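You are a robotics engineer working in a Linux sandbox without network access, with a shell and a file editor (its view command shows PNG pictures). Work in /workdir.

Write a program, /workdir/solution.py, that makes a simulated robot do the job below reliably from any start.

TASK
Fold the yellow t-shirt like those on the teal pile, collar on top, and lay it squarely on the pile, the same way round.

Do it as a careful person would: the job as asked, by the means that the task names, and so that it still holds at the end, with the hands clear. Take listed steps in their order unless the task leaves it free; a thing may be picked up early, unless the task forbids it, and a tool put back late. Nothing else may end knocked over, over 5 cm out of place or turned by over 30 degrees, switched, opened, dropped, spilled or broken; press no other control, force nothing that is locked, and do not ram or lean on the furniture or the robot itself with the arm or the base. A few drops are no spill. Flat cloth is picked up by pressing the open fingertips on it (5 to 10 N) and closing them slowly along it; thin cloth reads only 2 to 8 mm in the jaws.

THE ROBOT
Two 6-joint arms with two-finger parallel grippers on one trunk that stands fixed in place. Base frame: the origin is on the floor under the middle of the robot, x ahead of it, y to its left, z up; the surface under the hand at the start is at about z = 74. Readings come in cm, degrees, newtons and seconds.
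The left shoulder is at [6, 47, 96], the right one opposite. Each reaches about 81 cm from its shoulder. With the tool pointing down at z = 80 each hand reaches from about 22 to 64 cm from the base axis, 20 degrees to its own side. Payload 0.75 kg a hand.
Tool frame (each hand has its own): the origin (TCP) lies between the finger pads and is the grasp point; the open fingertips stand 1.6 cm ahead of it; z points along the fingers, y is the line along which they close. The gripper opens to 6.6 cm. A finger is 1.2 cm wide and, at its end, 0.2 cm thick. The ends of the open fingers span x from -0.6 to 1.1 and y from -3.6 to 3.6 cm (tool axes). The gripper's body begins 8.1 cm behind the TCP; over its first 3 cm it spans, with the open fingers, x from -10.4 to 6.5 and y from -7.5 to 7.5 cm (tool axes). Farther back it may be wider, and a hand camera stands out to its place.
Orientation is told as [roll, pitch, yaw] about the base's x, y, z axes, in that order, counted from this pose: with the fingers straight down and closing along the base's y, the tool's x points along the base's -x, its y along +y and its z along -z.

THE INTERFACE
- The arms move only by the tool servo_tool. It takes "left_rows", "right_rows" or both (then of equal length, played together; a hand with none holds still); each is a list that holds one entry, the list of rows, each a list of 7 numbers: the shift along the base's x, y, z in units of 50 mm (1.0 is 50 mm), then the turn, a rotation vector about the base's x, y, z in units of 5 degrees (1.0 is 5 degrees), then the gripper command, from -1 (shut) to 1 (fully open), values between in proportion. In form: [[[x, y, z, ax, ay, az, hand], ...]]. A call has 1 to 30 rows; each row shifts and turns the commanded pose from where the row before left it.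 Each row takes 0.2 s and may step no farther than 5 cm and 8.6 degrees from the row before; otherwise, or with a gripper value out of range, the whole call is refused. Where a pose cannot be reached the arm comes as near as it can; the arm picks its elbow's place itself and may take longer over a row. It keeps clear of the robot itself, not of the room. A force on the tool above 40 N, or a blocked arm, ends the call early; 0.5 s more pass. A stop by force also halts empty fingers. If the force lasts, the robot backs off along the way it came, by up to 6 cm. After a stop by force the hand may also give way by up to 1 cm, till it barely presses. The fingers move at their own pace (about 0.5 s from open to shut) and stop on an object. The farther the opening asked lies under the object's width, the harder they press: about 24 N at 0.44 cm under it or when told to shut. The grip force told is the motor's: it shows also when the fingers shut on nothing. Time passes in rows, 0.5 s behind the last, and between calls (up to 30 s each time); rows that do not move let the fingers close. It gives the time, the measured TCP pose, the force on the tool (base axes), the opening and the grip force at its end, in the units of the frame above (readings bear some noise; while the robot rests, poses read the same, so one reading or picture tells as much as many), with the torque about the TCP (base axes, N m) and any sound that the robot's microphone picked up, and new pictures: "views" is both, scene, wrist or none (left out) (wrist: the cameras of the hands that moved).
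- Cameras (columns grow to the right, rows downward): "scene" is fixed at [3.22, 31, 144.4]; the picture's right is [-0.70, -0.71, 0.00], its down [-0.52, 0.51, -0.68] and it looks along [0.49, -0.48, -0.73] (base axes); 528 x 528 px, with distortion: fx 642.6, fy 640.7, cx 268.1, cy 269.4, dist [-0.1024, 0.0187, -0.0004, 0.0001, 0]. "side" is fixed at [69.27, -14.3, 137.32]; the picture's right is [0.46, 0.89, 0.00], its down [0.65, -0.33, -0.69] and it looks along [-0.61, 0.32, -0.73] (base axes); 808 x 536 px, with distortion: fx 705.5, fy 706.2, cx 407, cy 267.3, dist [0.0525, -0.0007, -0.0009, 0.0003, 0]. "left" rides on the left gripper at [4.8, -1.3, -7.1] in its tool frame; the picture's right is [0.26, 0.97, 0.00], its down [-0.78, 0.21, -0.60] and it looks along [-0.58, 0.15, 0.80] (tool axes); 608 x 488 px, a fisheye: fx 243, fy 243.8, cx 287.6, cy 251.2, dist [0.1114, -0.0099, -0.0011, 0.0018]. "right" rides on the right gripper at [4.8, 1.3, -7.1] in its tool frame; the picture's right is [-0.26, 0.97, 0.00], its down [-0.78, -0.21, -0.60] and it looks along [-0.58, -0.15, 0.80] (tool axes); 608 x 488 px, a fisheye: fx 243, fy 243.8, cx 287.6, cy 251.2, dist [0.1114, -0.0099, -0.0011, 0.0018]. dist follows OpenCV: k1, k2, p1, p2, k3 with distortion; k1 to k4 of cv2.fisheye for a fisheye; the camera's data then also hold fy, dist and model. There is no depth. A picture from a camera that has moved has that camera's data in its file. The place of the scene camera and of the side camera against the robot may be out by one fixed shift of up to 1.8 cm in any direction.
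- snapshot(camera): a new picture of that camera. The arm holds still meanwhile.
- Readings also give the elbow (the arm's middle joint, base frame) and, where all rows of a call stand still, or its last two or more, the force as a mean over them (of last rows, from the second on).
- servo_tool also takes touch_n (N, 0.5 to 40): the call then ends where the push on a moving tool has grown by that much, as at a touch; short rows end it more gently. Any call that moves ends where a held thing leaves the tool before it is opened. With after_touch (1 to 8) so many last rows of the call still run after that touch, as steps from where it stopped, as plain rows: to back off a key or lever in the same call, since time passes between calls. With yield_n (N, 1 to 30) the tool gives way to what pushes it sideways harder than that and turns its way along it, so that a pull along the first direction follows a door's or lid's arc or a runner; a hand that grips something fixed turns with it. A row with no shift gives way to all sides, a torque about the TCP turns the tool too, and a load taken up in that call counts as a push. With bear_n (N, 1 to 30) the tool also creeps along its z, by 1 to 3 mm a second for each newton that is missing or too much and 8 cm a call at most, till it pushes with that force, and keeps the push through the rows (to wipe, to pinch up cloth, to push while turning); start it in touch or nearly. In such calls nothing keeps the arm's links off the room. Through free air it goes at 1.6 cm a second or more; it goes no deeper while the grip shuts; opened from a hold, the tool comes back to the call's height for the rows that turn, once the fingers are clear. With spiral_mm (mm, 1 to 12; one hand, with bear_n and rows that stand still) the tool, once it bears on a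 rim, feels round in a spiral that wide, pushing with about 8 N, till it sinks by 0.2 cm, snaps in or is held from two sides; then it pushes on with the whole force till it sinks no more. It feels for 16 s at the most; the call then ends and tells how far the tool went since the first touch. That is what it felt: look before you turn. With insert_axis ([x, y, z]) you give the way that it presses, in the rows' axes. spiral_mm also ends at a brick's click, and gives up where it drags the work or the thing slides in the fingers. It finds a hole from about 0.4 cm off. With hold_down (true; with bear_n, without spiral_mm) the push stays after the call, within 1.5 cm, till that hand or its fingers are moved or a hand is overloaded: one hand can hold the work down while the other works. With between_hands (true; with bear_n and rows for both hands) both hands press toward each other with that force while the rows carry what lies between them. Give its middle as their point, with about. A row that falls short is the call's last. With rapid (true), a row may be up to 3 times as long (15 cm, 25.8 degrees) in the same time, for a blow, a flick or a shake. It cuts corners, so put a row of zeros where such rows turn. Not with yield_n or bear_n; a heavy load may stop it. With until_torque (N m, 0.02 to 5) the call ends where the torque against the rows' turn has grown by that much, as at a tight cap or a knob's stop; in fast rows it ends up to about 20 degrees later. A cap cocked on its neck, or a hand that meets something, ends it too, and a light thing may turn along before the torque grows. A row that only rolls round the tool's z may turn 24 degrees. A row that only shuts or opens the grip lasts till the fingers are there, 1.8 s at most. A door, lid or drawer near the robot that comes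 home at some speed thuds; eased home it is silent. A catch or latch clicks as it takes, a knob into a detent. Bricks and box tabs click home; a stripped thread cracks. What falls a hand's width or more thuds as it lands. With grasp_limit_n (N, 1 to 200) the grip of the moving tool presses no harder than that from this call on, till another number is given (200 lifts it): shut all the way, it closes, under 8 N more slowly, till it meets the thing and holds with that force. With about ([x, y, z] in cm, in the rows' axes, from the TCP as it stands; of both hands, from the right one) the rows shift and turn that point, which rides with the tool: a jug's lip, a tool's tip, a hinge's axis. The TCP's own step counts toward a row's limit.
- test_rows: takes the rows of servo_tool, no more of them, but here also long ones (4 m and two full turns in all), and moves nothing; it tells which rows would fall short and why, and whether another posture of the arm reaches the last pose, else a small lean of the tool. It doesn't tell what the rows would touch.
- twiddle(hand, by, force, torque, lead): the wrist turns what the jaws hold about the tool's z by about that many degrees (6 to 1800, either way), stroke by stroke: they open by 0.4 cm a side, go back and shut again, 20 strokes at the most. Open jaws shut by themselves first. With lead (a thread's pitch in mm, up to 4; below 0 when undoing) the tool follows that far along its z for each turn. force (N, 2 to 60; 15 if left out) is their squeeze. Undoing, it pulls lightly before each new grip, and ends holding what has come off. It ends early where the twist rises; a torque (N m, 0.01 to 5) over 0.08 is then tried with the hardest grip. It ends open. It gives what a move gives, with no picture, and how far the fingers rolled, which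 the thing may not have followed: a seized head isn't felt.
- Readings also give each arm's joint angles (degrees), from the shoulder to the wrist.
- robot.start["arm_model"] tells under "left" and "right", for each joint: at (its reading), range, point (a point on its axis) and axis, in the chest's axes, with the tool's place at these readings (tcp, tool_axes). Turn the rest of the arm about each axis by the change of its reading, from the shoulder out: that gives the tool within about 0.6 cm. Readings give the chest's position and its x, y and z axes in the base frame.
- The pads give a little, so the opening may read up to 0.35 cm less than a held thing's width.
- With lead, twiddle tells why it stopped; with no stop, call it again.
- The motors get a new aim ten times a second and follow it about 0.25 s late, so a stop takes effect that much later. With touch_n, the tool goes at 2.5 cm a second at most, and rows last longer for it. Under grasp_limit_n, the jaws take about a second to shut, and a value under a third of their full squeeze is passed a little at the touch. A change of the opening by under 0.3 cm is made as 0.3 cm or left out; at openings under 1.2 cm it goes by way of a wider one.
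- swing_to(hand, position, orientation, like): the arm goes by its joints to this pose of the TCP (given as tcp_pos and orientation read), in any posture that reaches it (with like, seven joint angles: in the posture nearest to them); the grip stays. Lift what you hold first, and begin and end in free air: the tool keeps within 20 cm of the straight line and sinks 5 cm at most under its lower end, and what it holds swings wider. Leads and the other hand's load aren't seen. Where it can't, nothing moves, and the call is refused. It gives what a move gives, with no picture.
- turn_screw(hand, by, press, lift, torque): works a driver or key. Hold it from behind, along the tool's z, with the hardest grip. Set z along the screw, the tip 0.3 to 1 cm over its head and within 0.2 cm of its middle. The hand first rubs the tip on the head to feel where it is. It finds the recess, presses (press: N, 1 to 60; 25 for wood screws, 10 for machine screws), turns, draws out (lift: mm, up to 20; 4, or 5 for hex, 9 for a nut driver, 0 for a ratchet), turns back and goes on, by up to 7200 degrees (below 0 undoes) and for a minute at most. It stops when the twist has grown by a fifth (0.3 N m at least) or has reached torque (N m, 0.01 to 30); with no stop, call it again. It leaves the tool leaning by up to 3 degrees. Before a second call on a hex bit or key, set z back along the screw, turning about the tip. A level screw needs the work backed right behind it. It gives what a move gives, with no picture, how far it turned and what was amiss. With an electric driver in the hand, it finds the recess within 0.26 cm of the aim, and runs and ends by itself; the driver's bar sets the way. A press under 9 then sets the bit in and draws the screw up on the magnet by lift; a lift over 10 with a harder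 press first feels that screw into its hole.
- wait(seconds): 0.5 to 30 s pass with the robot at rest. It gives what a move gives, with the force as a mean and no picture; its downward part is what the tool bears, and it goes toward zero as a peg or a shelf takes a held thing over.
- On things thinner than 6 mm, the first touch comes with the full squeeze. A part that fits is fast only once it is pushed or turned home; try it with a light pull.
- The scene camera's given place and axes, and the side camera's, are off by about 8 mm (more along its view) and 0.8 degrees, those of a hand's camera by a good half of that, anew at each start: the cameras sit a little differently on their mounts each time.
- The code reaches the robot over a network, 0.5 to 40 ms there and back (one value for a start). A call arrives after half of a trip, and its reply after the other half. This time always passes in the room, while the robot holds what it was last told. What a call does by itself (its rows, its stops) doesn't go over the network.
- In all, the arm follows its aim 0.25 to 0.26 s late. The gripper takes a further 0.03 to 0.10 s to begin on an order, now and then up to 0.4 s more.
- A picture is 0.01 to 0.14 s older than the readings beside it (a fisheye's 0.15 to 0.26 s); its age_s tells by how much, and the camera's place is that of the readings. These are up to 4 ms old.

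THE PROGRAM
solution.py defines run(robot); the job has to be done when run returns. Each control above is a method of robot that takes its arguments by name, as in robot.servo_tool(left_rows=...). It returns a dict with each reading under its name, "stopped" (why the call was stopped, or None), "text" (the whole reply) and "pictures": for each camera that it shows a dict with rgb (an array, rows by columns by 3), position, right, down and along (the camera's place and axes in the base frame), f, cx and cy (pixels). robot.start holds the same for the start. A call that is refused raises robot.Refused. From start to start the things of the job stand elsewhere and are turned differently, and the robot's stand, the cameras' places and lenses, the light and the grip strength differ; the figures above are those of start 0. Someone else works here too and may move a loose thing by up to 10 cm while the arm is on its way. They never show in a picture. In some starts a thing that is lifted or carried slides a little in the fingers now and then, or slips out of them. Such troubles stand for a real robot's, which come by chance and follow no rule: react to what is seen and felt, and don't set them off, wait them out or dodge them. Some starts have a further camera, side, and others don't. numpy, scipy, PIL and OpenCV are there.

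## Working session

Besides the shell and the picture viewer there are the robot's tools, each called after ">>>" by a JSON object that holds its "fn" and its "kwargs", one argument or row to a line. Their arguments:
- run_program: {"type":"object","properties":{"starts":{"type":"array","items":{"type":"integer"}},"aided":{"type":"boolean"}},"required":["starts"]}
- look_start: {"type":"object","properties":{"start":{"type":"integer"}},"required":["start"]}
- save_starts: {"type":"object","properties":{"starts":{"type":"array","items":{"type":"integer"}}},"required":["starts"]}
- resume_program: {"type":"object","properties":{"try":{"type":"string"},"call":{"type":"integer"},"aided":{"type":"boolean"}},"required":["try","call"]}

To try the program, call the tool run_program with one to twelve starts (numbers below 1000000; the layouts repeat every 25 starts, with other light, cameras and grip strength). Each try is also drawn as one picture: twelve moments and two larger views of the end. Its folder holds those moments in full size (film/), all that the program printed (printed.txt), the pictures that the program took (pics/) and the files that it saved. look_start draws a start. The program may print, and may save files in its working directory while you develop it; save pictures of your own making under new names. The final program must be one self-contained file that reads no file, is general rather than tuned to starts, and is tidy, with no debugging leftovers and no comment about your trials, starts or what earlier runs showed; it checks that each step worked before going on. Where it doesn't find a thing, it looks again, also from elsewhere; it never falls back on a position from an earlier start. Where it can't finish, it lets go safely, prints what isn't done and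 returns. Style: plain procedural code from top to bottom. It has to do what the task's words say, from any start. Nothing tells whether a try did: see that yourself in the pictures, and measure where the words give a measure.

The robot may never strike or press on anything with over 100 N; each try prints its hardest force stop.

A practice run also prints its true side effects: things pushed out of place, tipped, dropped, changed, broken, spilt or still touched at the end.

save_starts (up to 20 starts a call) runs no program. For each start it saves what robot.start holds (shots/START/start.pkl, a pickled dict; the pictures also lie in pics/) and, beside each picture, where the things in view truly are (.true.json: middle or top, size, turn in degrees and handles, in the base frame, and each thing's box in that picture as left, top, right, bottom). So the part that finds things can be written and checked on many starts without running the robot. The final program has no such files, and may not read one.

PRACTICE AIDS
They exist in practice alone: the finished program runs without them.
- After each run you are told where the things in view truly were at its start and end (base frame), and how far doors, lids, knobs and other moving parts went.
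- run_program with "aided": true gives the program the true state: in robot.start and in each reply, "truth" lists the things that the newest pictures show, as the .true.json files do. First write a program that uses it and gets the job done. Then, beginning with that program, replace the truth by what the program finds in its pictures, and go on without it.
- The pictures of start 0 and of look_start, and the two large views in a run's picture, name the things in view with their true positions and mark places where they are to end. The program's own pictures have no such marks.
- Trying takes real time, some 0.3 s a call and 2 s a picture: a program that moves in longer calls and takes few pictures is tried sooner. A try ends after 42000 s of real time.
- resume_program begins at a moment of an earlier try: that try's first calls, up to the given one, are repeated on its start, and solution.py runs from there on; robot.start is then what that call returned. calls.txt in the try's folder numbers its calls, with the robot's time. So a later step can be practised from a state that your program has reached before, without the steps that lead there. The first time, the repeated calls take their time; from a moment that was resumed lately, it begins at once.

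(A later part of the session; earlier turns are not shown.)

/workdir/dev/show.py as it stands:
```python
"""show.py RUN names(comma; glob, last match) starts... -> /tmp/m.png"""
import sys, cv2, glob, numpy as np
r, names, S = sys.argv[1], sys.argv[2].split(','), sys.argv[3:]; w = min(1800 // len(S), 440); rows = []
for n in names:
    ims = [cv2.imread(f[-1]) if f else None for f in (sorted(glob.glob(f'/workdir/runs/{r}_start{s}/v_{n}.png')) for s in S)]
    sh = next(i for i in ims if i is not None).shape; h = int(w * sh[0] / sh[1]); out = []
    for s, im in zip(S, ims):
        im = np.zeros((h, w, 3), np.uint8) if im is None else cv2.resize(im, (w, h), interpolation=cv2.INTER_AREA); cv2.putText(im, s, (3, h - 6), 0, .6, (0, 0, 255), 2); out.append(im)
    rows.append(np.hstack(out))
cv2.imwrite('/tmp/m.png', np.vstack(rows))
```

>>> {"fn": "run_program", "kwargs": {
  "starts": [925,927,928,930,935,936,937,939,941,942,945,946]
}}

```text
start 925: the program ran to its end; ended at 334 s after 214 calls; force stops 0; side effects: none; picture: runs/086_start925/film.png
truly, at the start (base frame, cm): yellow t-shirt middle [42.2, 4.2, 74.2], its own corners (two of the hem, then the upper outer ends) [[19.1, -12.6, 74.2], [19.0, 20.7, 74.2], [53.6, 29.5, 74.3], [53.8, -21.0, 74.3]], the middle of its top edge [62.5, 4.3, 74.2], 100% lying open; folded teal t-shirt middle [37.1, -42.4, 77.1], turned -88.0 degrees; folded teal t-shirt middle [38.2, -43.1, 75.0], turned -90.0 degrees
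truly, at the end (base frame, cm): yellow t-shirt middle [35.9, -42.4, 79.4], its own corners (two of the hem, then the upper outer ends) [[46.7, -37.2, 79.9], [48.2, -43.8, 79.2], [32.5, -39.0, 79.0], [38.4, -48.1, 79.8]], the middle of its top edge [45.6, -42.2, 78.7], 28% lying open; folded teal t-shirt middle [37.7, -42.7, 77.1], turned -89.0 degrees; folded teal t-shirt middle [39.2, -42.3, 75.0], turned -88.0 degrees
The shirt is folded to 22.0 x 18.9 cm and lies on the pile, turned by 4 degrees, its edges within 1.4 cm of the pile's.

start 927: the program ran to its end; ended at 286 s after 189 calls; force stops 0; side effects: none; picture: runs/086_start927/film.png
truly, at the start (base frame, cm): yellow t-shirt middle [42.3, 5.0, 74.2], its own corners (two of the hem, then the upper outer ends) [[18.1, -10.2, 74.2], [20.3, 23.1, 74.2], [55.4, 29.4, 74.3], [52.1, -21.0, 74.3]], the middle of its top edge [62.5, 3.7, 74.2], 100% lying open; folded teal t-shirt middle [39.9, -40.4, 77.1], turned -109.0 degrees; folded teal t-shirt middle [40.5, -41.3, 75.0], turned -111.0 degrees
truly, at the end (base frame, cm): yellow t-shirt middle [38.7, -39.8, 79.2], its own corners (two of the hem, then the upper outer ends) [[51.6, -40.0, 79.7], [48.0, -48.0, 79.8], [41.4, -38.2, 78.7], [38.9, -44.5, 79.7]], the middle of its top edge [47.3, -44.4, 78.7], 30% lying open; folded teal t-shirt middle [40.1, -40.5, 77.1], turned -114.0 degrees; folded teal t-shirt middle [41.2, -40.6, 75.0], turned -114.0 degrees
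The shirt is folded to 21.5 x 19.9 cm and lies on the pile, turned by -1 degrees, its edges within 1.0 cm of the pile's.

start 928: the program ran to its end; ended at 304 s after 202 calls; force stops 0; side effects: none; picture: runs/086_start928/film.png
truly, at the start (base frame, cm): yellow t-shirt middle [42.7, 1.3, 74.2], its own corners (two of the hem, then the upper outer ends) [[19.2, -14.9, 74.2], [19.9, 18.4, 74.2], [54.7, 26.3, 74.3], [53.7, -24.2, 74.3]], the middle of its top edge [63.0, 0.9, 74.2], 100% lying open; folded teal t-shirt middle [42.5, -36.6, 77.1], turned -91.0 degrees; folded teal t-shirt middle [43.6, -37.5, 75.0], turned -94.0 degrees
truly, at the end (base frame, cm): yellow t-shirt middle [40.8, -36.4, 79.3], its own corners (two of the hem, then the upper outer ends) [[51.5, -37.0, 79.0], [52.7, -40.7, 79.3], [38.7, -33.1, 78.9], [43.5, -39.6, 79.4]], the middle of its top edge [50.2, -37.4, 79.4], 29% lying open; folded teal t-shirt middle [42.2, -36.6, 77.1], turned -94.0 degrees; folded teal t-shirt middle [43.2, -36.8, 75.0], turned -94.0 degrees
The shirt is folded to 21.9 x 19.6 cm and lies on the pile, turned by -0 degrees, its edges within 1.0 cm of the pile's.

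start 930: the program ran to its end; ended at 330 s after 215 calls; force stops 0; side effects: none; picture: runs/086_start930/film.png
truly, at the start (base frame, cm): yellow t-shirt middle [42.3, 1.7, 74.2], its own corners (two of the hem, then the upper outer ends) [[19.2, -15.1, 74.2], [19.1, 18.2, 74.2], [53.7, 27.0, 74.3], [53.9, -23.5, 74.3]], the middle of its top edge [62.6, 1.8, 74.2], 100% lying open; folded teal t-shirt middle [38.2, -38.4, 77.1], turned -88.0 degrees; folded teal t-shirt middle [39.3, -39.2, 75.0], turned -91.0 degrees
truly, at the end (base frame, cm): yellow t-shirt middle [36.9, -38.5, 79.3], its own corners (two of the hem, then the upper outer ends) [[48.1, -31.1, 80.7], [50.0, -41.4, 79.6], [35.3, -33.6, 79.1], [39.5, -43.7, 79.5]], the middle of its top edge [46.2, -37.0, 78.8], 29% lying open; folded teal t-shirt middle [38.1, -38.5, 77.1], turned -80.0 degrees; folded teal t-shirt middle [39.4, -37.7, 75.0], turned -81.0 degrees
The shirt is folded to 22.0 x 19.2 cm and lies on the pile, turned by -2 degrees, its edges within 0.6 cm of the pile's.

start 935: the program ran to its end; ended at 382 s after 240 calls; force stops 0; side effects: none; picture: runs/086_start935/film.png
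truly, at the start (base frame, cm): yellow t-shirt middle [42.5, -1.2, 74.2], its own corners (two of the hem, then the upper outer ends) [[19.5, -18.0, 74.2], [19.2, 15.3, 74.2], [53.8, 24.1, 74.3], [54.2, -26.3, 74.3]], the middle of its top edge [62.8, -1.1, 74.2], 100% lying open; folded teal t-shirt middle [29.7, -39.9, 77.1], turned -88.0 degrees; folded teal t-shirt middle [30.9, -40.6, 75.0], turned -90.0 degrees
truly, at the end (base frame, cm): yellow t-shirt middle [30.0, -39.8, 79.4], its own corners (two of the hem, then the upper outer ends) [[41.5, -37.3, 80.1], [41.8, -43.0, 79.6], [32.2, -33.6, 79.6], [29.4, -42.7, 79.1]], the middle of its top edge [39.5, -39.5, 79.5], 27% lying open; folded teal t-shirt middle [31.6, -39.9, 77.1], turned -89.0 degrees; folded teal t-shirt middle [33.2, -39.8, 75.0], turned -89.0 degrees
The shirt is folded to 21.9 x 18.4 cm and lies on the pile, turned by -3 degrees, its edges within 0.7 cm of the pile's.

start 936: the program ran to its end; ended at 315 s after 210 calls; force stops 0; side effects: none; picture: runs/086_start936/film.png
truly, at the start (base frame, cm): yellow t-shirt middle [43.4, 6.7, 74.2], its own corners (two of the hem, then the upper outer ends) [[20.9, -10.7, 74.2], [19.7, 22.5, 74.2], [54.0, 32.3, 74.3], [55.8, -18.1, 74.3]], the middle of its top edge [63.7, 7.4, 74.2], 100% lying open; folded teal t-shirt middle [39.9, -30.0, 77.1], turned -100.0 degrees; folded teal t-shirt middle [40.7, -31.4, 75.0], turned -102.0 degrees
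truly, at the end (base frame, cm): yellow t-shirt middle [38.6, -29.5, 79.2], its own corners (two of the hem, then the upper outer ends) [[50.3, -26.8, 79.8], [49.4, -35.3, 79.6], [40.8, -26.5, 78.7], [40.2, -33.7, 79.4]], the middle of its top edge [48.0, -32.4, 78.7], 30% lying open; folded teal t-shirt middle [40.1, -29.7, 77.1], turned -99.0 degrees; folded teal t-shirt middle [41.1, -30.5, 75.0], turned -99.0 degrees
The shirt is folded to 21.4 x 20.6 cm and lies on the pile, turned by -1 degrees, its edges within 1.5 cm of the pile's.

start 937: the program ran to its end; ended at 347 s after 228 calls; force stops 0; side effects: none; picture: runs/086_start937/film.png
truly, at the start (base frame, cm): yellow t-shirt middle [44.1, 8.5, 74.2], its own corners (two of the hem, then the upper outer ends) [[22.0, -9.4, 74.2], [20.0, 23.8, 74.2], [54.1, 34.4, 74.3], [57.0, -16.0, 74.3]], the middle of its top edge [64.4, 9.7, 74.2], 100% lying open
truly, at the end (base frame, cm): yellow t-shirt middle [48.8, -35.1, 79.4], its own corners (two of the hem, then the upper outer ends) [[61.6, -32.4, 79.3], [59.9, -41.0, 79.9], [47.7, -34.1, 78.6], [49.7, -37.9, 79.6]], the middle of its top edge [57.7, -38.1, 78.7], 30% lying open; folded teal t-shirt middle [50.1, -35.7, 77.1], turned -101.0 degrees; folded teal t-shirt middle [50.2, -36.3, 75.0], turned -99.0 degrees
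The shirt is folded to 21.8 x 20.6 cm and lies on the pile, turned by 0 degrees, its edges within 1.2 cm of the pile's.

start 939: the program ran to its end; ended at 355 s after 230 calls; force stops 0; side effects: none; picture: runs/086_start939/film.png
truly, at the start (base frame, cm): yellow t-shirt middle [41.5, -1.2, 74.2], its own corners (two of the hem, then the upper outer ends) [[18.7, -18.4, 74.2], [18.0, 14.9, 74.2], [52.4, 24.3, 74.3], [53.6, -26.2, 74.3]], the middle of its top edge [61.8, -0.7, 74.2], 100% lying open; folded teal t-shirt middle [40.8, -47.0, 77.1], turned -73.0 degrees; folded teal t-shirt middle [42.1, -47.0, 75.0], turned -76.0 degrees
truly, at the end (base frame, cm): yellow t-shirt middle [39.2, -47.4, 79.3], its own corners (two of the hem, then the upper outer ends) [[48.4, -40.8, 79.4], [52.0, -48.8, 79.2], [39.7, -42.7, 80.4], [41.7, -50.0, 78.6]], the middle of its top edge [48.8, -44.4, 79.4], 29% lying open; folded teal t-shirt middle [41.0, -47.4, 77.1], turned -75.0 degrees; folded teal t-shirt middle [42.3, -46.6, 75.0], turned -77.0 degrees
The shirt is folded to 21.6 x 20.2 cm and lies on the pile, turned by 0 degrees, its edges within 1.7 cm of the pile's.

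start 941: the program ran to its end; ended at 302 s after 189 calls; force stops 0; side effects: none; picture: runs/086_start941/film.png
truly, at the start (base frame, cm): yellow t-shirt middle [45.9, 5.4, 74.2], its own corners (two of the hem, then the upper outer ends) [[22.6, -11.1, 74.2], [22.9, 22.2, 74.2], [57.6, 30.5, 74.3], [57.2, -19.9, 74.3]], the middle of its top edge [66.2, 5.3, 74.2], 100% lying open; folded teal t-shirt middle [41.7, -33.2, 77.1], turned -110.0 degrees; folded teal t-shirt middle [42.3, -34.0, 75.0], turned -112.0 degrees
truly, at the end (base frame, cm): yellow t-shirt middle [39.6, -33.9, 79.3], its own corners (two of the hem, then the upper outer ends) [[51.4, -33.3, 79.0], [49.4, -39.5, 79.2], [43.4, -31.0, 79.0], [40.6, -40.0, 79.5]], the middle of its top edge [49.3, -37.2, 79.2], 29% lying open; folded teal t-shirt middle [40.5, -33.2, 77.1], turned -107.0 degrees; folded teal t-shirt middle [41.3, -33.8, 75.0], turned -108.0 degrees
The shirt is folded to 21.4 x 20.3 cm and lies on the pile, turned by 1 degrees, its edges within 1.6 cm of the pile's.

start 942: the program ran to its end; ended at 350 s after 228 calls; force stops 0; side effects: none; picture: runs/086_start942/film.png
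truly, at the start (base frame, cm): yellow t-shirt middle [42.1, -3.5, 74.2], its own corners (two of the hem, then the upper outer ends) [[19.9, -21.3, 74.2], [18.1, 11.9, 74.2], [52.2, 22.3, 74.3], [54.7, -28.0, 74.2]], the middle of its top edge [62.4, -2.4, 74.2], 100% lying open; folded teal t-shirt middle [44.9, -43.3, 77.1], turned -116.0 degrees; folded teal t-shirt middle [45.4, -44.0, 75.0], turned -118.0 degrees
truly, at the end (base frame, cm): yellow t-shirt middle [43.4, -42.0, 79.3], its own corners (two of the hem, then the upper outer ends) [[55.1, -44.2, 79.1], [52.4, -50.7, 79.4], [45.6, -36.8, 80.5], [42.7, -44.3, 78.6]], the middle of its top edge [51.9, -46.9, 78.7], 29% lying open; folded teal t-shirt middle [44.7, -43.4, 77.1], turned -118.0 degrees; folded teal t-shirt middle [45.6, -43.3, 75.0], turned -119.0 degrees
The shirt is folded to 21.7 x 19.5 cm and lies on the pile, turned by -0 degrees, its edges within 1.3 cm of the pile's.

start 945: the program ran to its end; ended at 333 s after 215 calls; force stops 0; side effects: none; picture: runs/086_start945/film.png
truly, at the start (base frame, cm): yellow t-shirt middle [43.5, 4.5, 74.2], its own corners (two of the hem, then the upper outer ends) [[20.2, -11.9, 74.2], [20.5, 21.4, 74.2], [55.3, 29.6, 74.3], [54.7, -20.9, 74.3]], the middle of its top edge [63.8, 4.3, 74.2], 100% lying open; folded teal t-shirt middle [50.8, -39.5, 77.1], turned -69.0 degrees; folded teal t-shirt middle [52.1, -39.7, 75.0], turned -71.0 degrees
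truly, at the end (base frame, cm): yellow t-shirt middle [48.9, -39.1, 79.4], its own corners (two of the hem, then the upper outer ends) [[59.0, -32.0, 79.4], [60.7, -37.5, 79.7], [46.0, -39.7, 79.0], [53.4, -43.1, 79.7]], the middle of its top edge [58.3, -36.2, 78.7], 27% lying open; folded teal t-shirt middle [50.2, -39.1, 77.1], turned -70.0 degrees; folded teal t-shirt middle [51.3, -38.5, 75.0], turned -71.0 degrees
The shirt is folded to 21.5 x 18.3 cm and lies on the pile, turned by -1 degrees, its edges within 1.1 cm of the pile's.

start 946: the program ran to its end; ended at 333 s after 214 calls; force stops 0; side effects: none; picture: runs/086_start946/film.png
truly, at the start (base frame, cm): yellow t-shirt middle [43.9, 4.4, 74.2], its own corners (two of the hem, then the upper outer ends) [[19.0, -9.5, 74.2], [22.8, 23.6, 74.2], [58.2, 28.2, 74.3], [52.4, -22.0, 74.3]], the middle of its top edge [64.1, 2.1, 74.2], 100% lying open; folded teal t-shirt middle [35.8, -42.1, 77.1], turned -80.0 degrees; folded teal t-shirt middle [37.2, -42.0, 75.0], turned -82.0 degrees
truly, at the end (base frame, cm): yellow t-shirt middle [34.4, -41.2, 79.5], its own corners (two of the hem, then the upper outer ends) [[45.1, -39.0, 79.0], [45.8, -41.0, 79.4], [31.4, -38.8, 79.0], [36.9, -45.8, 79.8]], the middle of its top edge [44.1, -39.5, 79.5], 26% lying open; folded teal t-shirt middle [35.6, -41.7, 77.1], turned -79.0 degrees; folded teal t-shirt middle [36.8, -41.0, 75.0], turned -80.0 degrees
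The shirt is folded to 21.5 x 17.6 cm and lies on the pile, turned by -1 degrees, its edges within 1.0 cm of the pile's.
```

>>> {"fn": "save_starts", "kwargs": {
  "starts": [925,927,928,930,935,936,937,939,941,942,945,946]
}}

```text
shots/925: start.pkl, pics/000_scene.true.json, pics/000_right.true.json, pics/000_left.true.json, pics/000_side.true.json
shots/927: start.pkl, pics/000_scene.true.json, pics/000_right.true.json, pics/000_left.true.json, pics/000_side.true.json
shots/928: start.pkl, pics/000_scene.true.json, pics/000_right.true.json, pics/000_left.true.json, pics/000_side.true.json
shots/930: start.pkl, pics/000_scene.true.json, pics/000_right.true.json, pics/000_left.true.json, pics/000_side.true.json
shots/935: start.pkl, pics/000_scene.true.json, pics/000_right.true.json, pics/000_left.true.json, pics/000_side.true.json
shots/936: start.pkl, pics/000_scene.true.json, pics/000_right.true.json, pics/000_left.true.json, pics/000_side.true.json
shots/937: start.pkl, pics/000_scene.true.json, pics/000_right.true.json, pics/000_left.true.json, pics/000_side.true.json
shots/939: start.pkl, pics/000_scene.true.json, pics/000_right.true.json, pics/000_left.true.json, pics/000_side.true.json
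shots/941: start.pkl, pics/000_scene.true.json, pics/000_right.true.json, pics/000_left.true.json, pics/000_side.true.json
shots/942: start.pkl, pics/000_scene.true.json, pics/000_right.true.json, pics/000_left.true.json, pics/000_side.true.json
shots/945: start.pkl, pics/000_scene.true.json, pics/000_right.true.json, pics/000_left.true.json, pics/000_side.true.json
shots/946: start.pkl, pics/000_scene.true.json, pics/000_right.true.json, pics/000_left.true.json, pics/000_side.true.json
```

```bash
cd /workdir; (OMP_NUM_THREADS=1 python3 dev/replay.py 086 925 927 928 930 935 936 & OMP_NUM_THREADS=1 python3 dev/replay.py 086 937 939 941 942 945 946; wait); python3 dev/show.py 086 'strip*,packet1,load1,load*' 937 939 941 942 945 946; cp /tmp/m.png /tmp/m2.png; python3 dev/show.py 086 'strip*,packet1,load1,load*' 925 927 928 930 935 936
```

```text
925 1.0 pile[38 -43 3] flat flat 58r 59l half half 99l 100r strip 121l 122r packet[33.9 -3.4 183.1][21.5 19.5] packet[53.4 2.5 49 ][21.2 19 ] pile[37 -43 3] 168r pile[39 -34 -24] pile[40 -22 32] 199l 200r 213l 214r load[39 -22 36][21.9 18.9] rel[-0.8 0.6] load[44 -42 -4] load[37 -42 6]
927 0.9 pile[39 -41 -18] flat flat 58r 59l half half 99l 100r strip 121l 122r packet[34.6 -3.9 176.6][21 20.4] packet[53.5 2.5 48.5][21.5 19.9] pile[39 -41 -18] 166r pile[39 -23 29] 183l 184r 198l 199r load[38 -23 28][21.5 19.9] rel[-0.6 0.1] load[39 -41 -26]
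928 0.8 pile[42 -37 -1] flat flat 57r 58l half half 98l 99r strip 120l 121r packet[34.1 -3.6 181.3][20.8 19.2] packet[53.4 3.1 48.6][21.1 19 ] pile[42 -36 -1] 167r pile[39 -23 33] 184l 185r 199l 200r load[39 -22 32][21.9 19.6] rel[-0.2 0.4] load[41 -27 7] load[42 -36 -4]
930 0.9 pile[38 -39 2] flat flat 58r 59l half half 98l 99r strip 120l 121r packet[34.3 -3.4 182.8][21.3 19.1] packet[54 2.7 52.8][21.5 18.8] pile[38 -39 2] 167r pile[40 -31 -19] pile[39 -22 27] 199l 200r 213l 214r load[39 -22 25][22 19.2] rel[0.2 -0.1] load[45 -38 8] load[38 -39 8]
935 0.9 pile[29 -40 3] flat flat flat 75l 76r half half 116r 117l strip 137l 138r packet[34.9 3.9 179.4][21.2 19 ] packet[53.8 2.6 51.1][20.8 18.1] pile[30 -40 3] 180r pile[33 -61 14] pile[37 -39 -35] pile[39 -23 29] 226l 227r 240l 241r load[38 -23 26][21.9 18.4] rel[-0.6 0.2] load[44 -39 1] load[31 -40 -1]
936 0.8 pile[40 -29 -9] flat flat flat 74r 75l half half 115l 116r 125r strip 144l 145r packet[34.8 -3.3 180.2][20.9 21.3] packet[53.3 3.1 53 ][20.7 20.8] pile[40 -29 -9] 188r pile[39 -22 28] 204l 205r 219l 220r load[38 -22 27][21.5 20.7] rel[-0.6 0.1] load[40 -29 -9]
937 0.8 pile[49 -36 -15] flat flat flat 74r 75l half half 115l 116r strip 137l 138r packet[34.9 -2.8 181.5][21.3 20.6] packet[53.8 2.6 51.9][21 20.5] pile[49 -36 -14] 180r pile[50 -44 24] pile[40 -23 34] 212l 213r 227l 228r load[40 -23 34][21.7 20.5] rel[-0.3 -0.1] load[44 -35 4] load[50 -35 -9]
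939 0.9 pile[41 -46 18] flat flat flat 76l 77r half half 117r 118l strip 138l 139r packet[34.4 3.2 181 ][21 21.7] packet[53.8 2.4 53.5][20.4 20.2] pile[41 -46 18] 183r pile[40 -32 -8] pile[39 -23 33] 214l 215r 229l 230r load[38 -23 33][21.6 20.3] rel[-0.7 0.7] load[40 -31 -13] load[40 -47 17]
941 0.9 pile[42 -33 -19] flat 41r 42l half half 81l 82r strip 104l 105r packet[34.1 -3.1 180.7][20.8 20.4] packet[52.9 2.8 48.9][20.7 19.7] pile[42 -33 -19] 150r pile[40 -32 -16] pile[40 -23 32] 183l 184r 197l 198r load[40 -24 33][21.3 20.3] rel[0.1 -1.3] load[41 -34 -16]
942 1.0 pile[45 -44 -26] flat flat flat 74l 75r half half 114r 115l strip 136l 137r packet[35 3.2 182 ][20.9 19.1] packet[53.2 3 49.5][20.9 19.4] pile[46 -44 -25] 179r pile[45 -31 39] pile[39 -23 34] 211l 212r 226l 227r load[38 -23 34][21.7 19.5] rel[-0.7 0.6] load[42 -27 -48] load[45 -43 -28]
945 0.8 pile[51 -40 22] flat flat 58r 59l half half 98l 99r strip 120l 121r packet[34.5 -3.7 180.3][21.2 18.7] packet[53.2 3.1 48.9][21.3 18 ] pile[51 -40 22] 166r pile[44 -28 50] pile[39 -23 34] 199l 200r 213l 214r load[38 -22 33][21.6 18.4] rel[-0.3 0.5] load[47 -34 35] load[50 -39 19]
946 0.9 pile[36 -42 11] flat flat 58r 59l half half 99l 100r strip 121l 122r packet[34.5 -3.2 182 ][21.2 18.5] packet[53.7 2.5 50.3][20.8 17.6] pile[36 -42 11] 167r pile[38 -32 -33] pile[39 -21 23] 198l 199r 212l 213r load[39 -21 22][21.5 17.7] rel[-0 0.6] load[45 -40 7] load[36 -41 10]
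```

View /tmp/m.png

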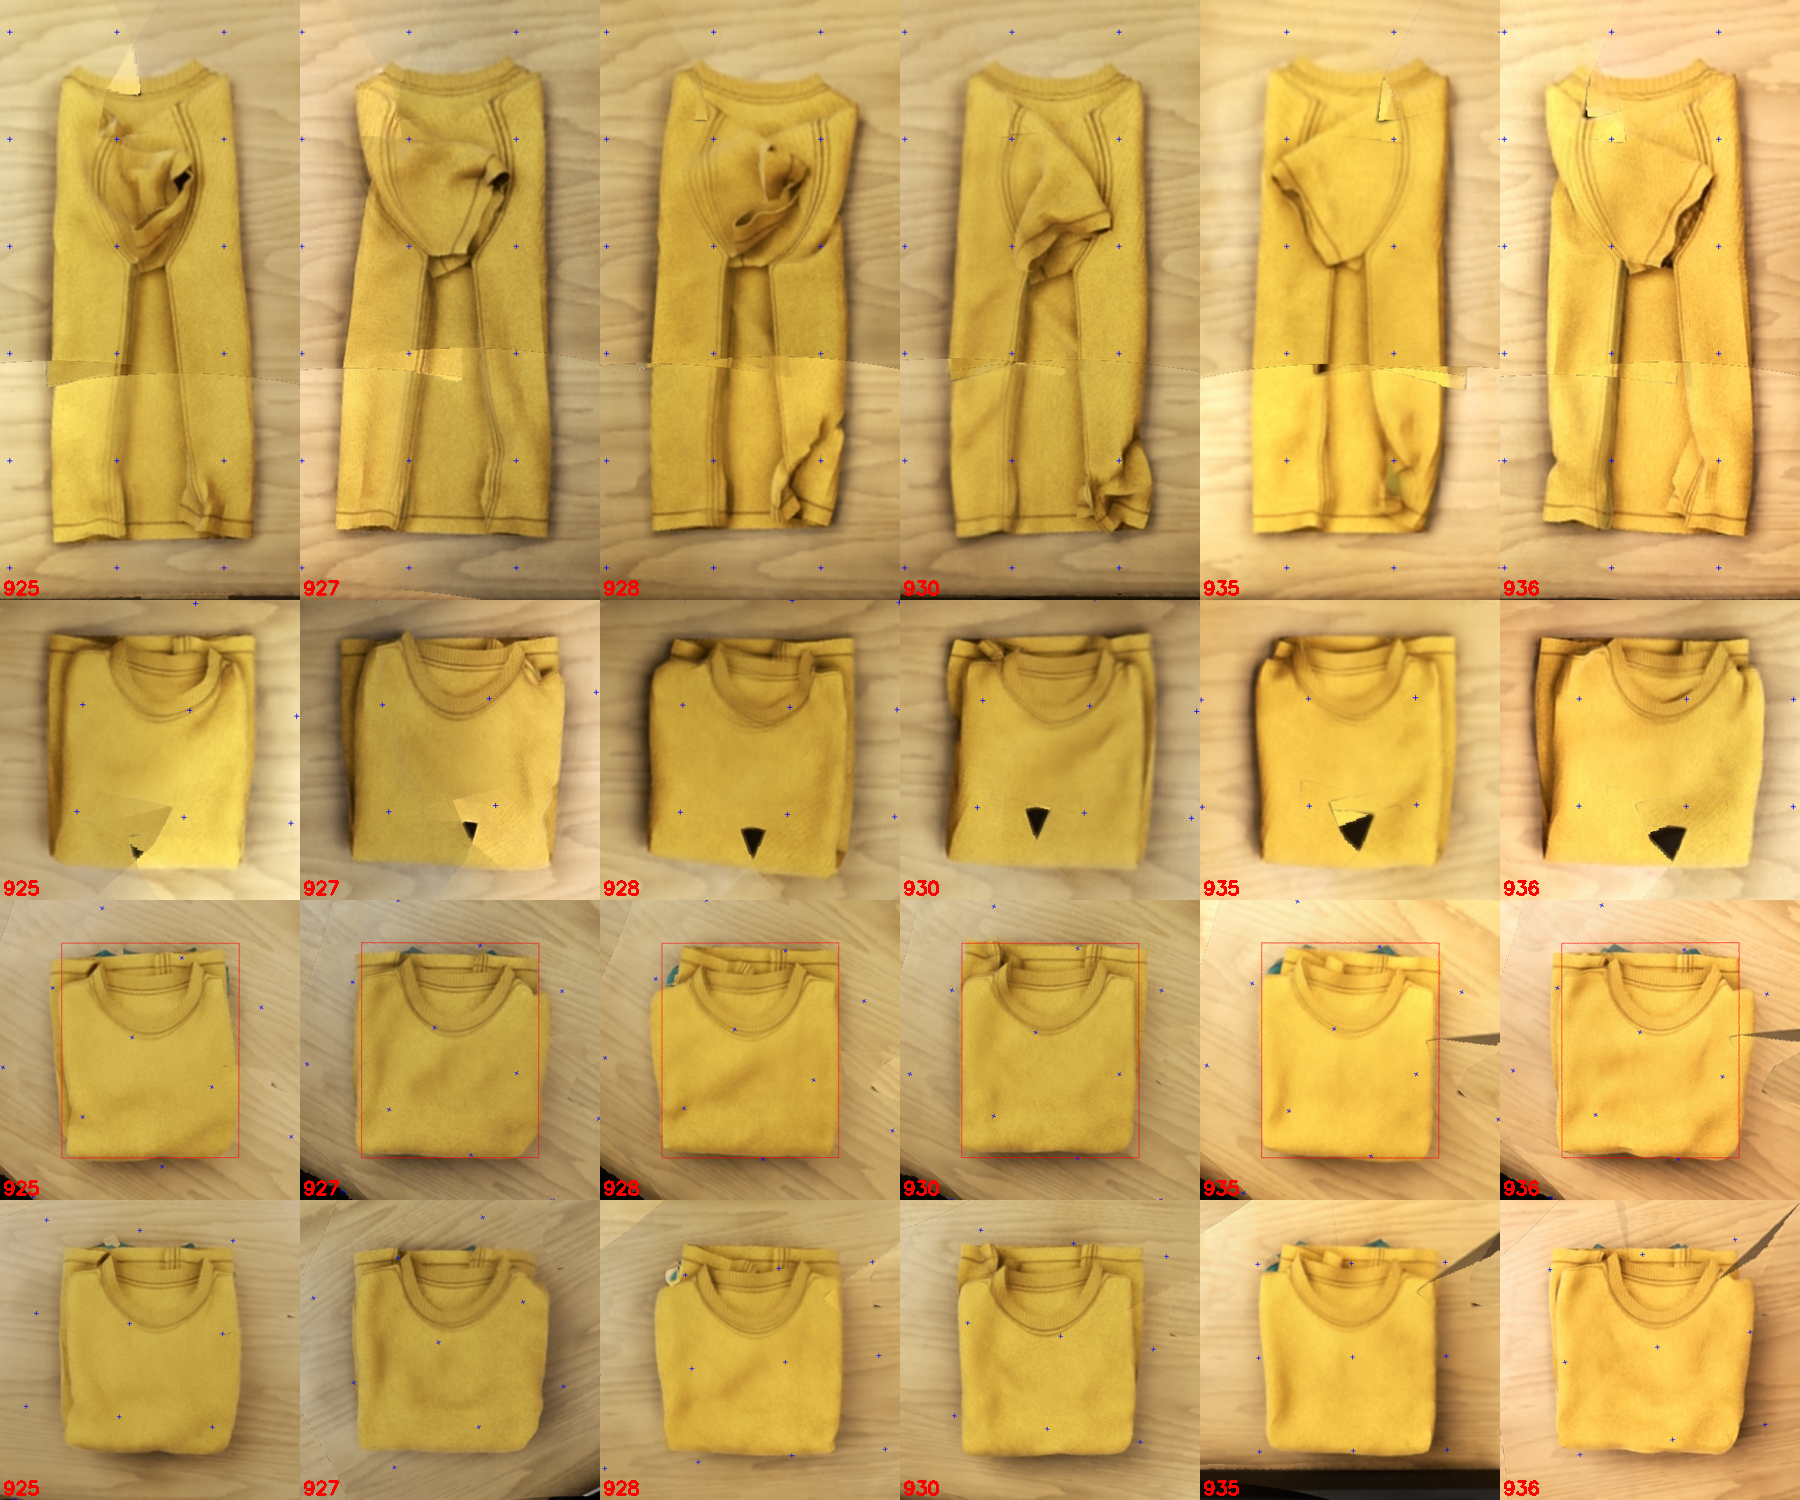

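View /tmp/m2.png

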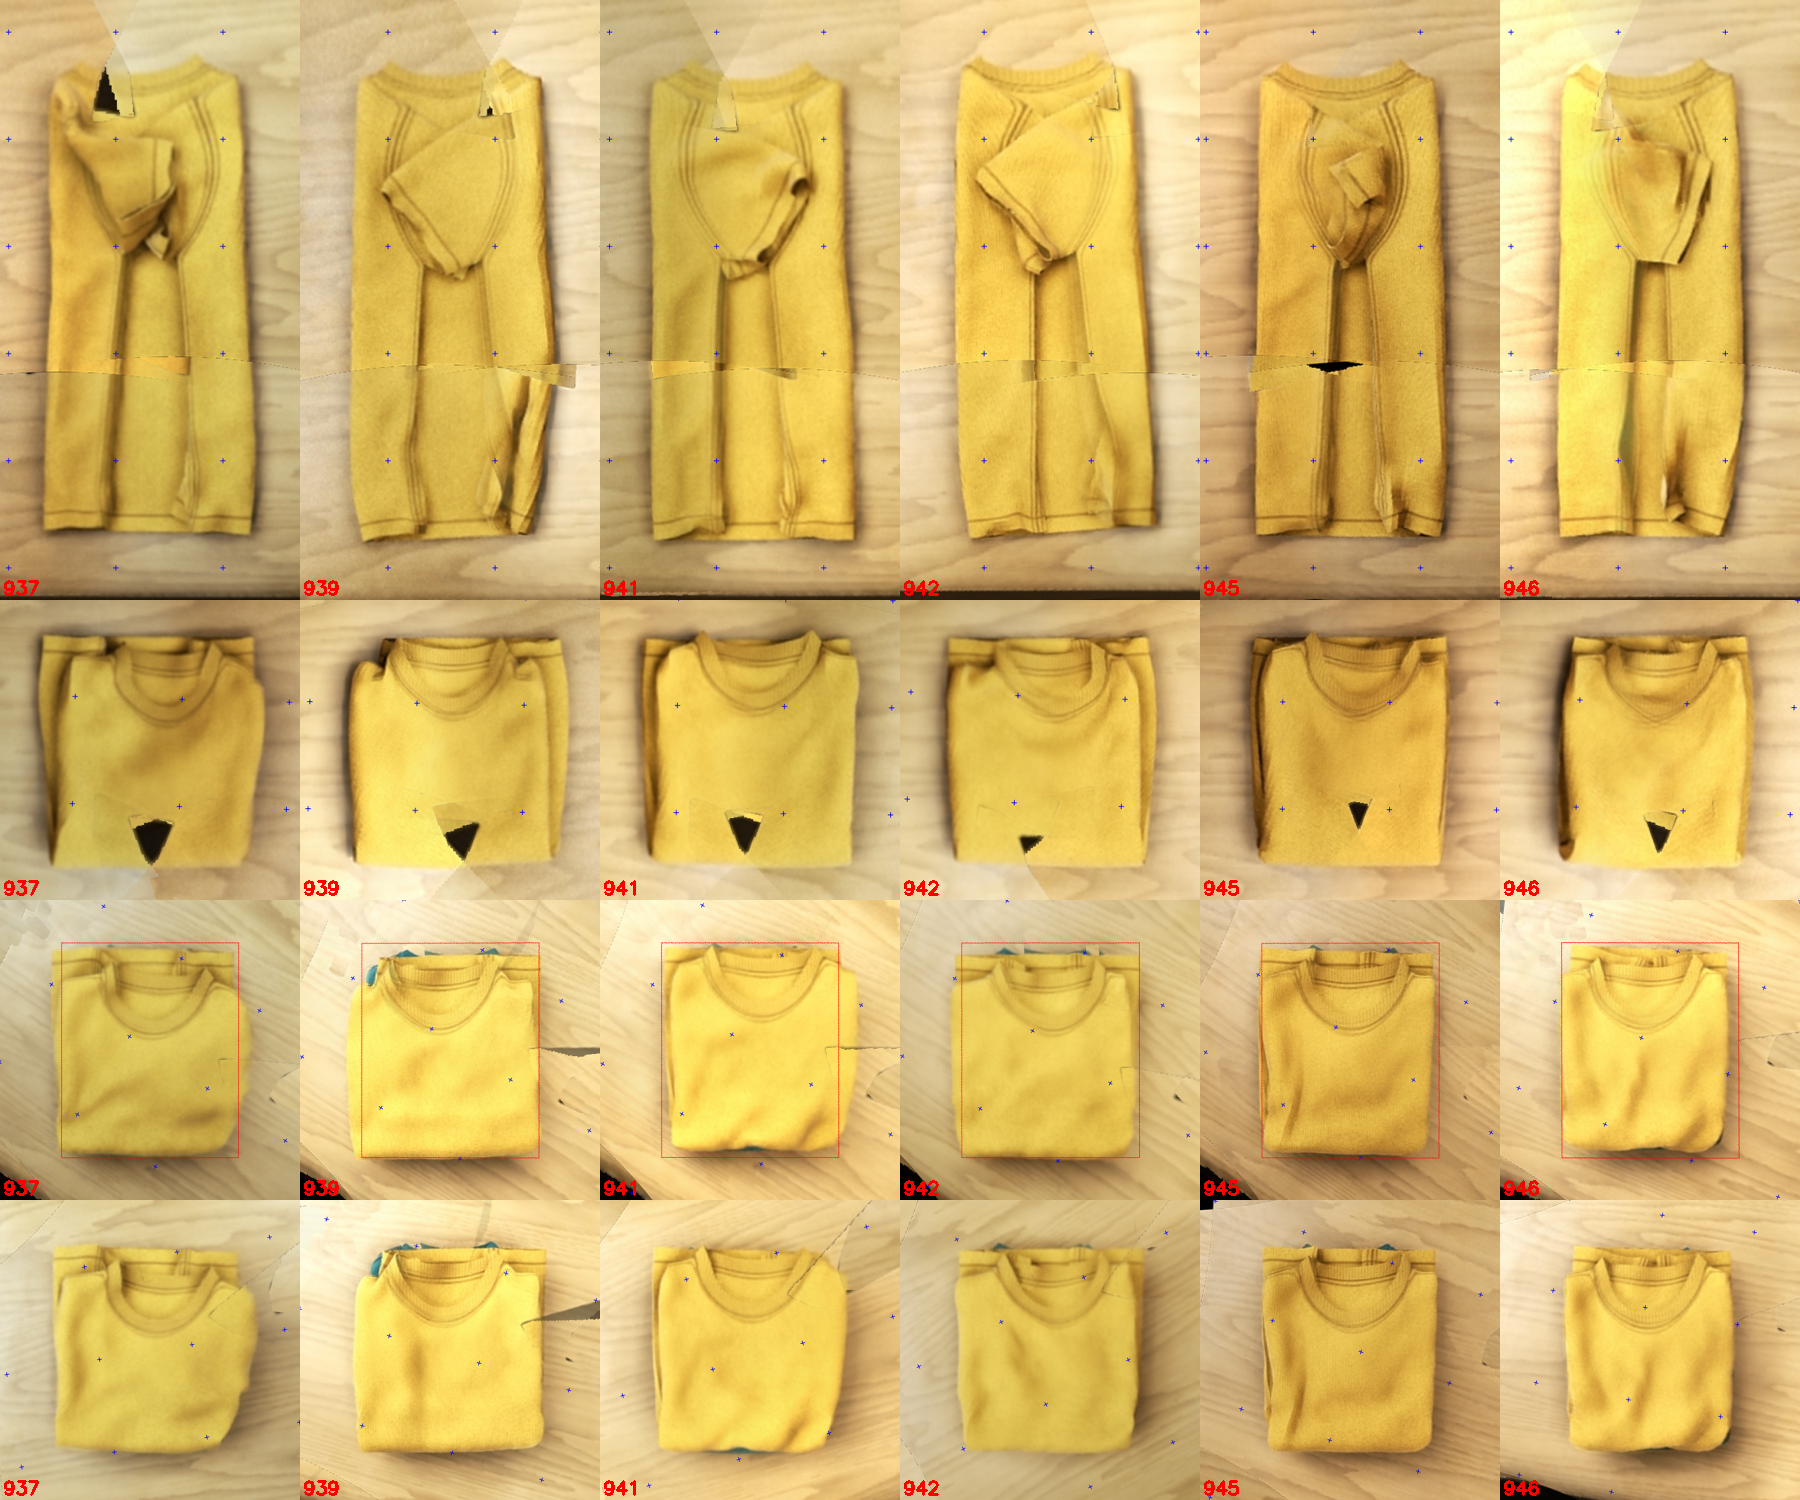

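```bash
cd /workdir && python3 - <<'E'
import cv2, glob, numpy as np
ims=[]
for r,s in (('084',918),('084',932),('086',930),('086',937),('086',928),('084',919)):
    im=cv2.imread(sorted(glob.glob(f'runs/{r}_start{s}/v_load*.png'))[-1])[42:210,50:400]
    im=cv2.resize(im,None,fx=2.5,fy=2.5,interpolation=cv2.INTER_CUBIC)
    for k in range(13):
        y=int(k*35)
        for x in range(0,im.shape[1],35): cv2.circle(im,(x,y),1,(255,0,0),-1)
        cv2.putText(im,str(k),(2,y+5),0,.5,(255,0,0),1)
    cv2.putText(im,str(s),(30,im.shape[0]-10),0,.9,(0,0,255),2); ims.append(im)
cv2.imwrite('/tmp/m.png',np.vstack([np.hstack(ims[i:i+2]) for i in (0,2,4)]))
E
```

```text
(no output)
```

View /tmp/m.png

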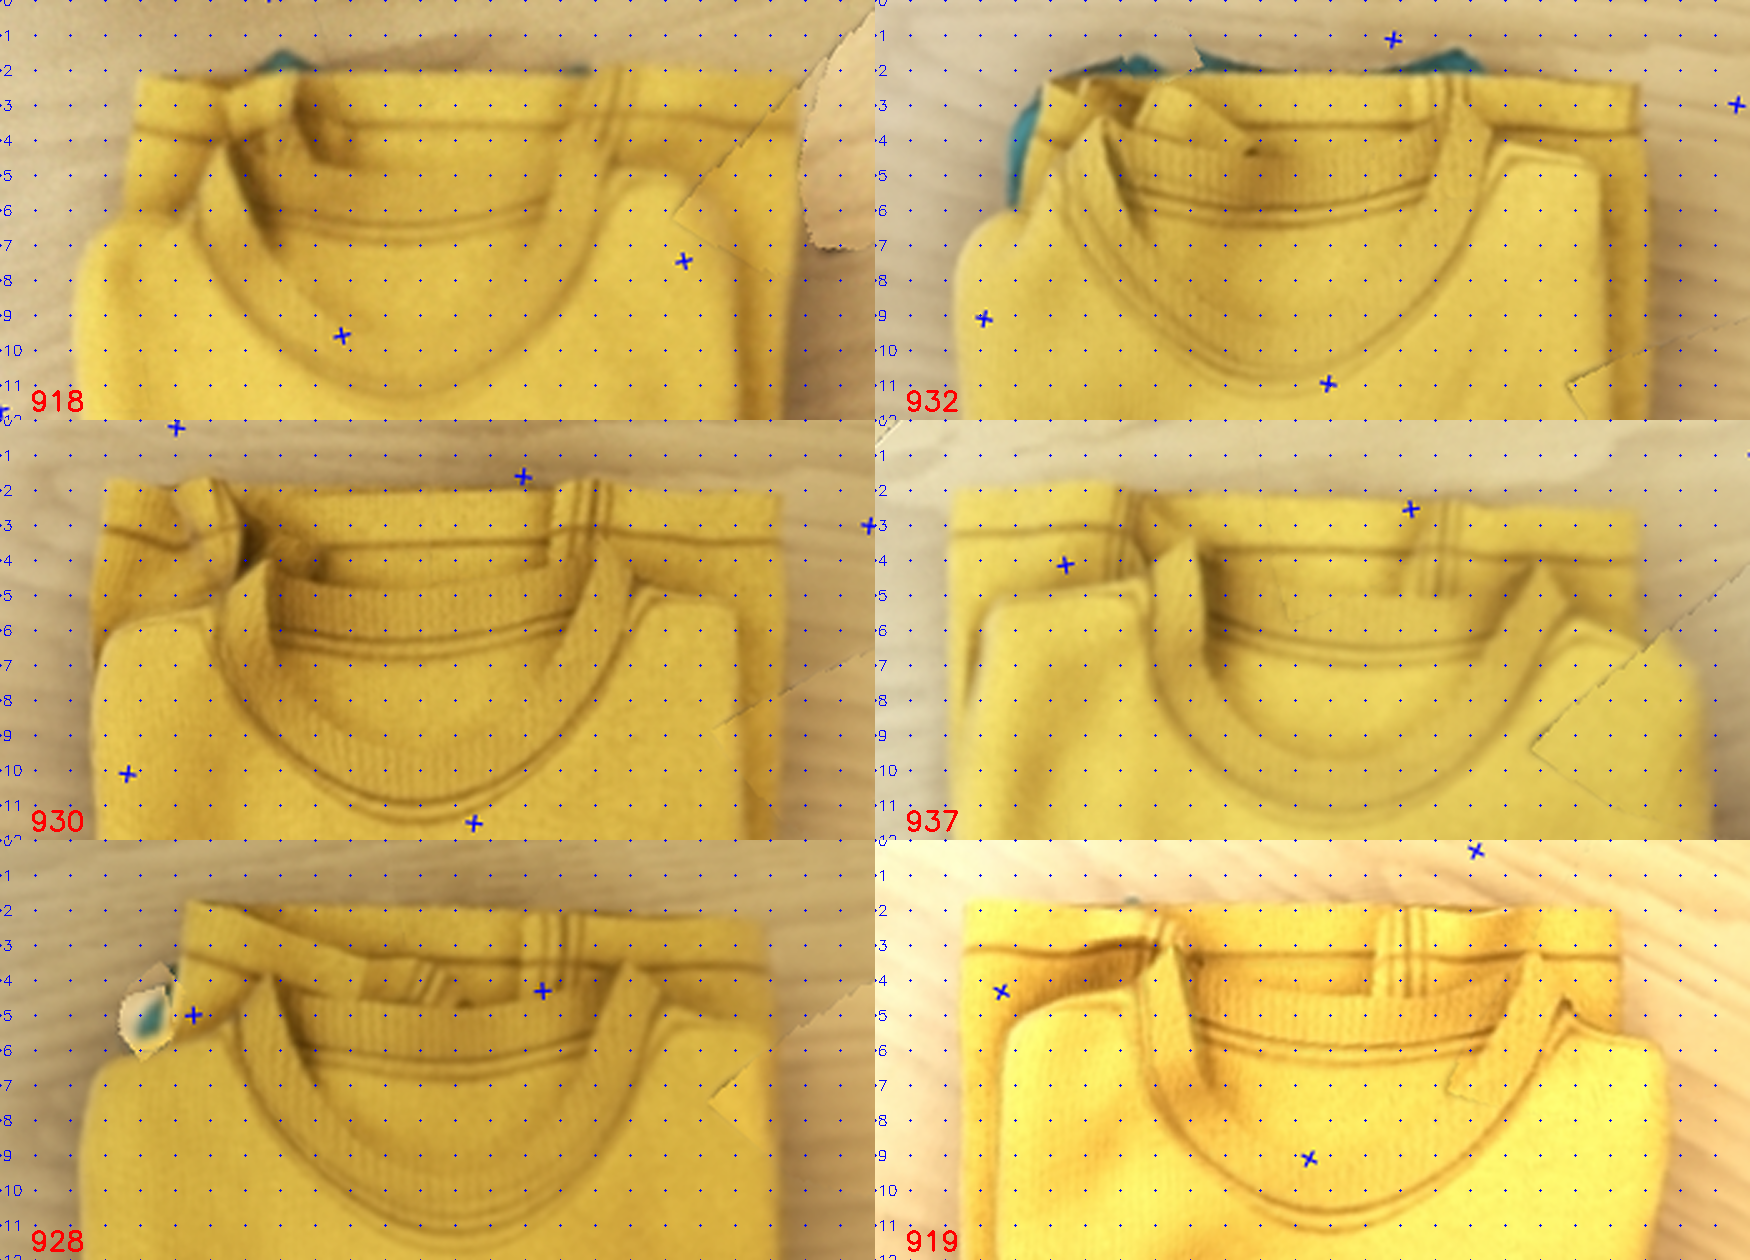

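```bash
cd /workdir; md5sum solution.py
```

```text
7fa1a2f02422d325a3528228abe4ec16  solution.py
```

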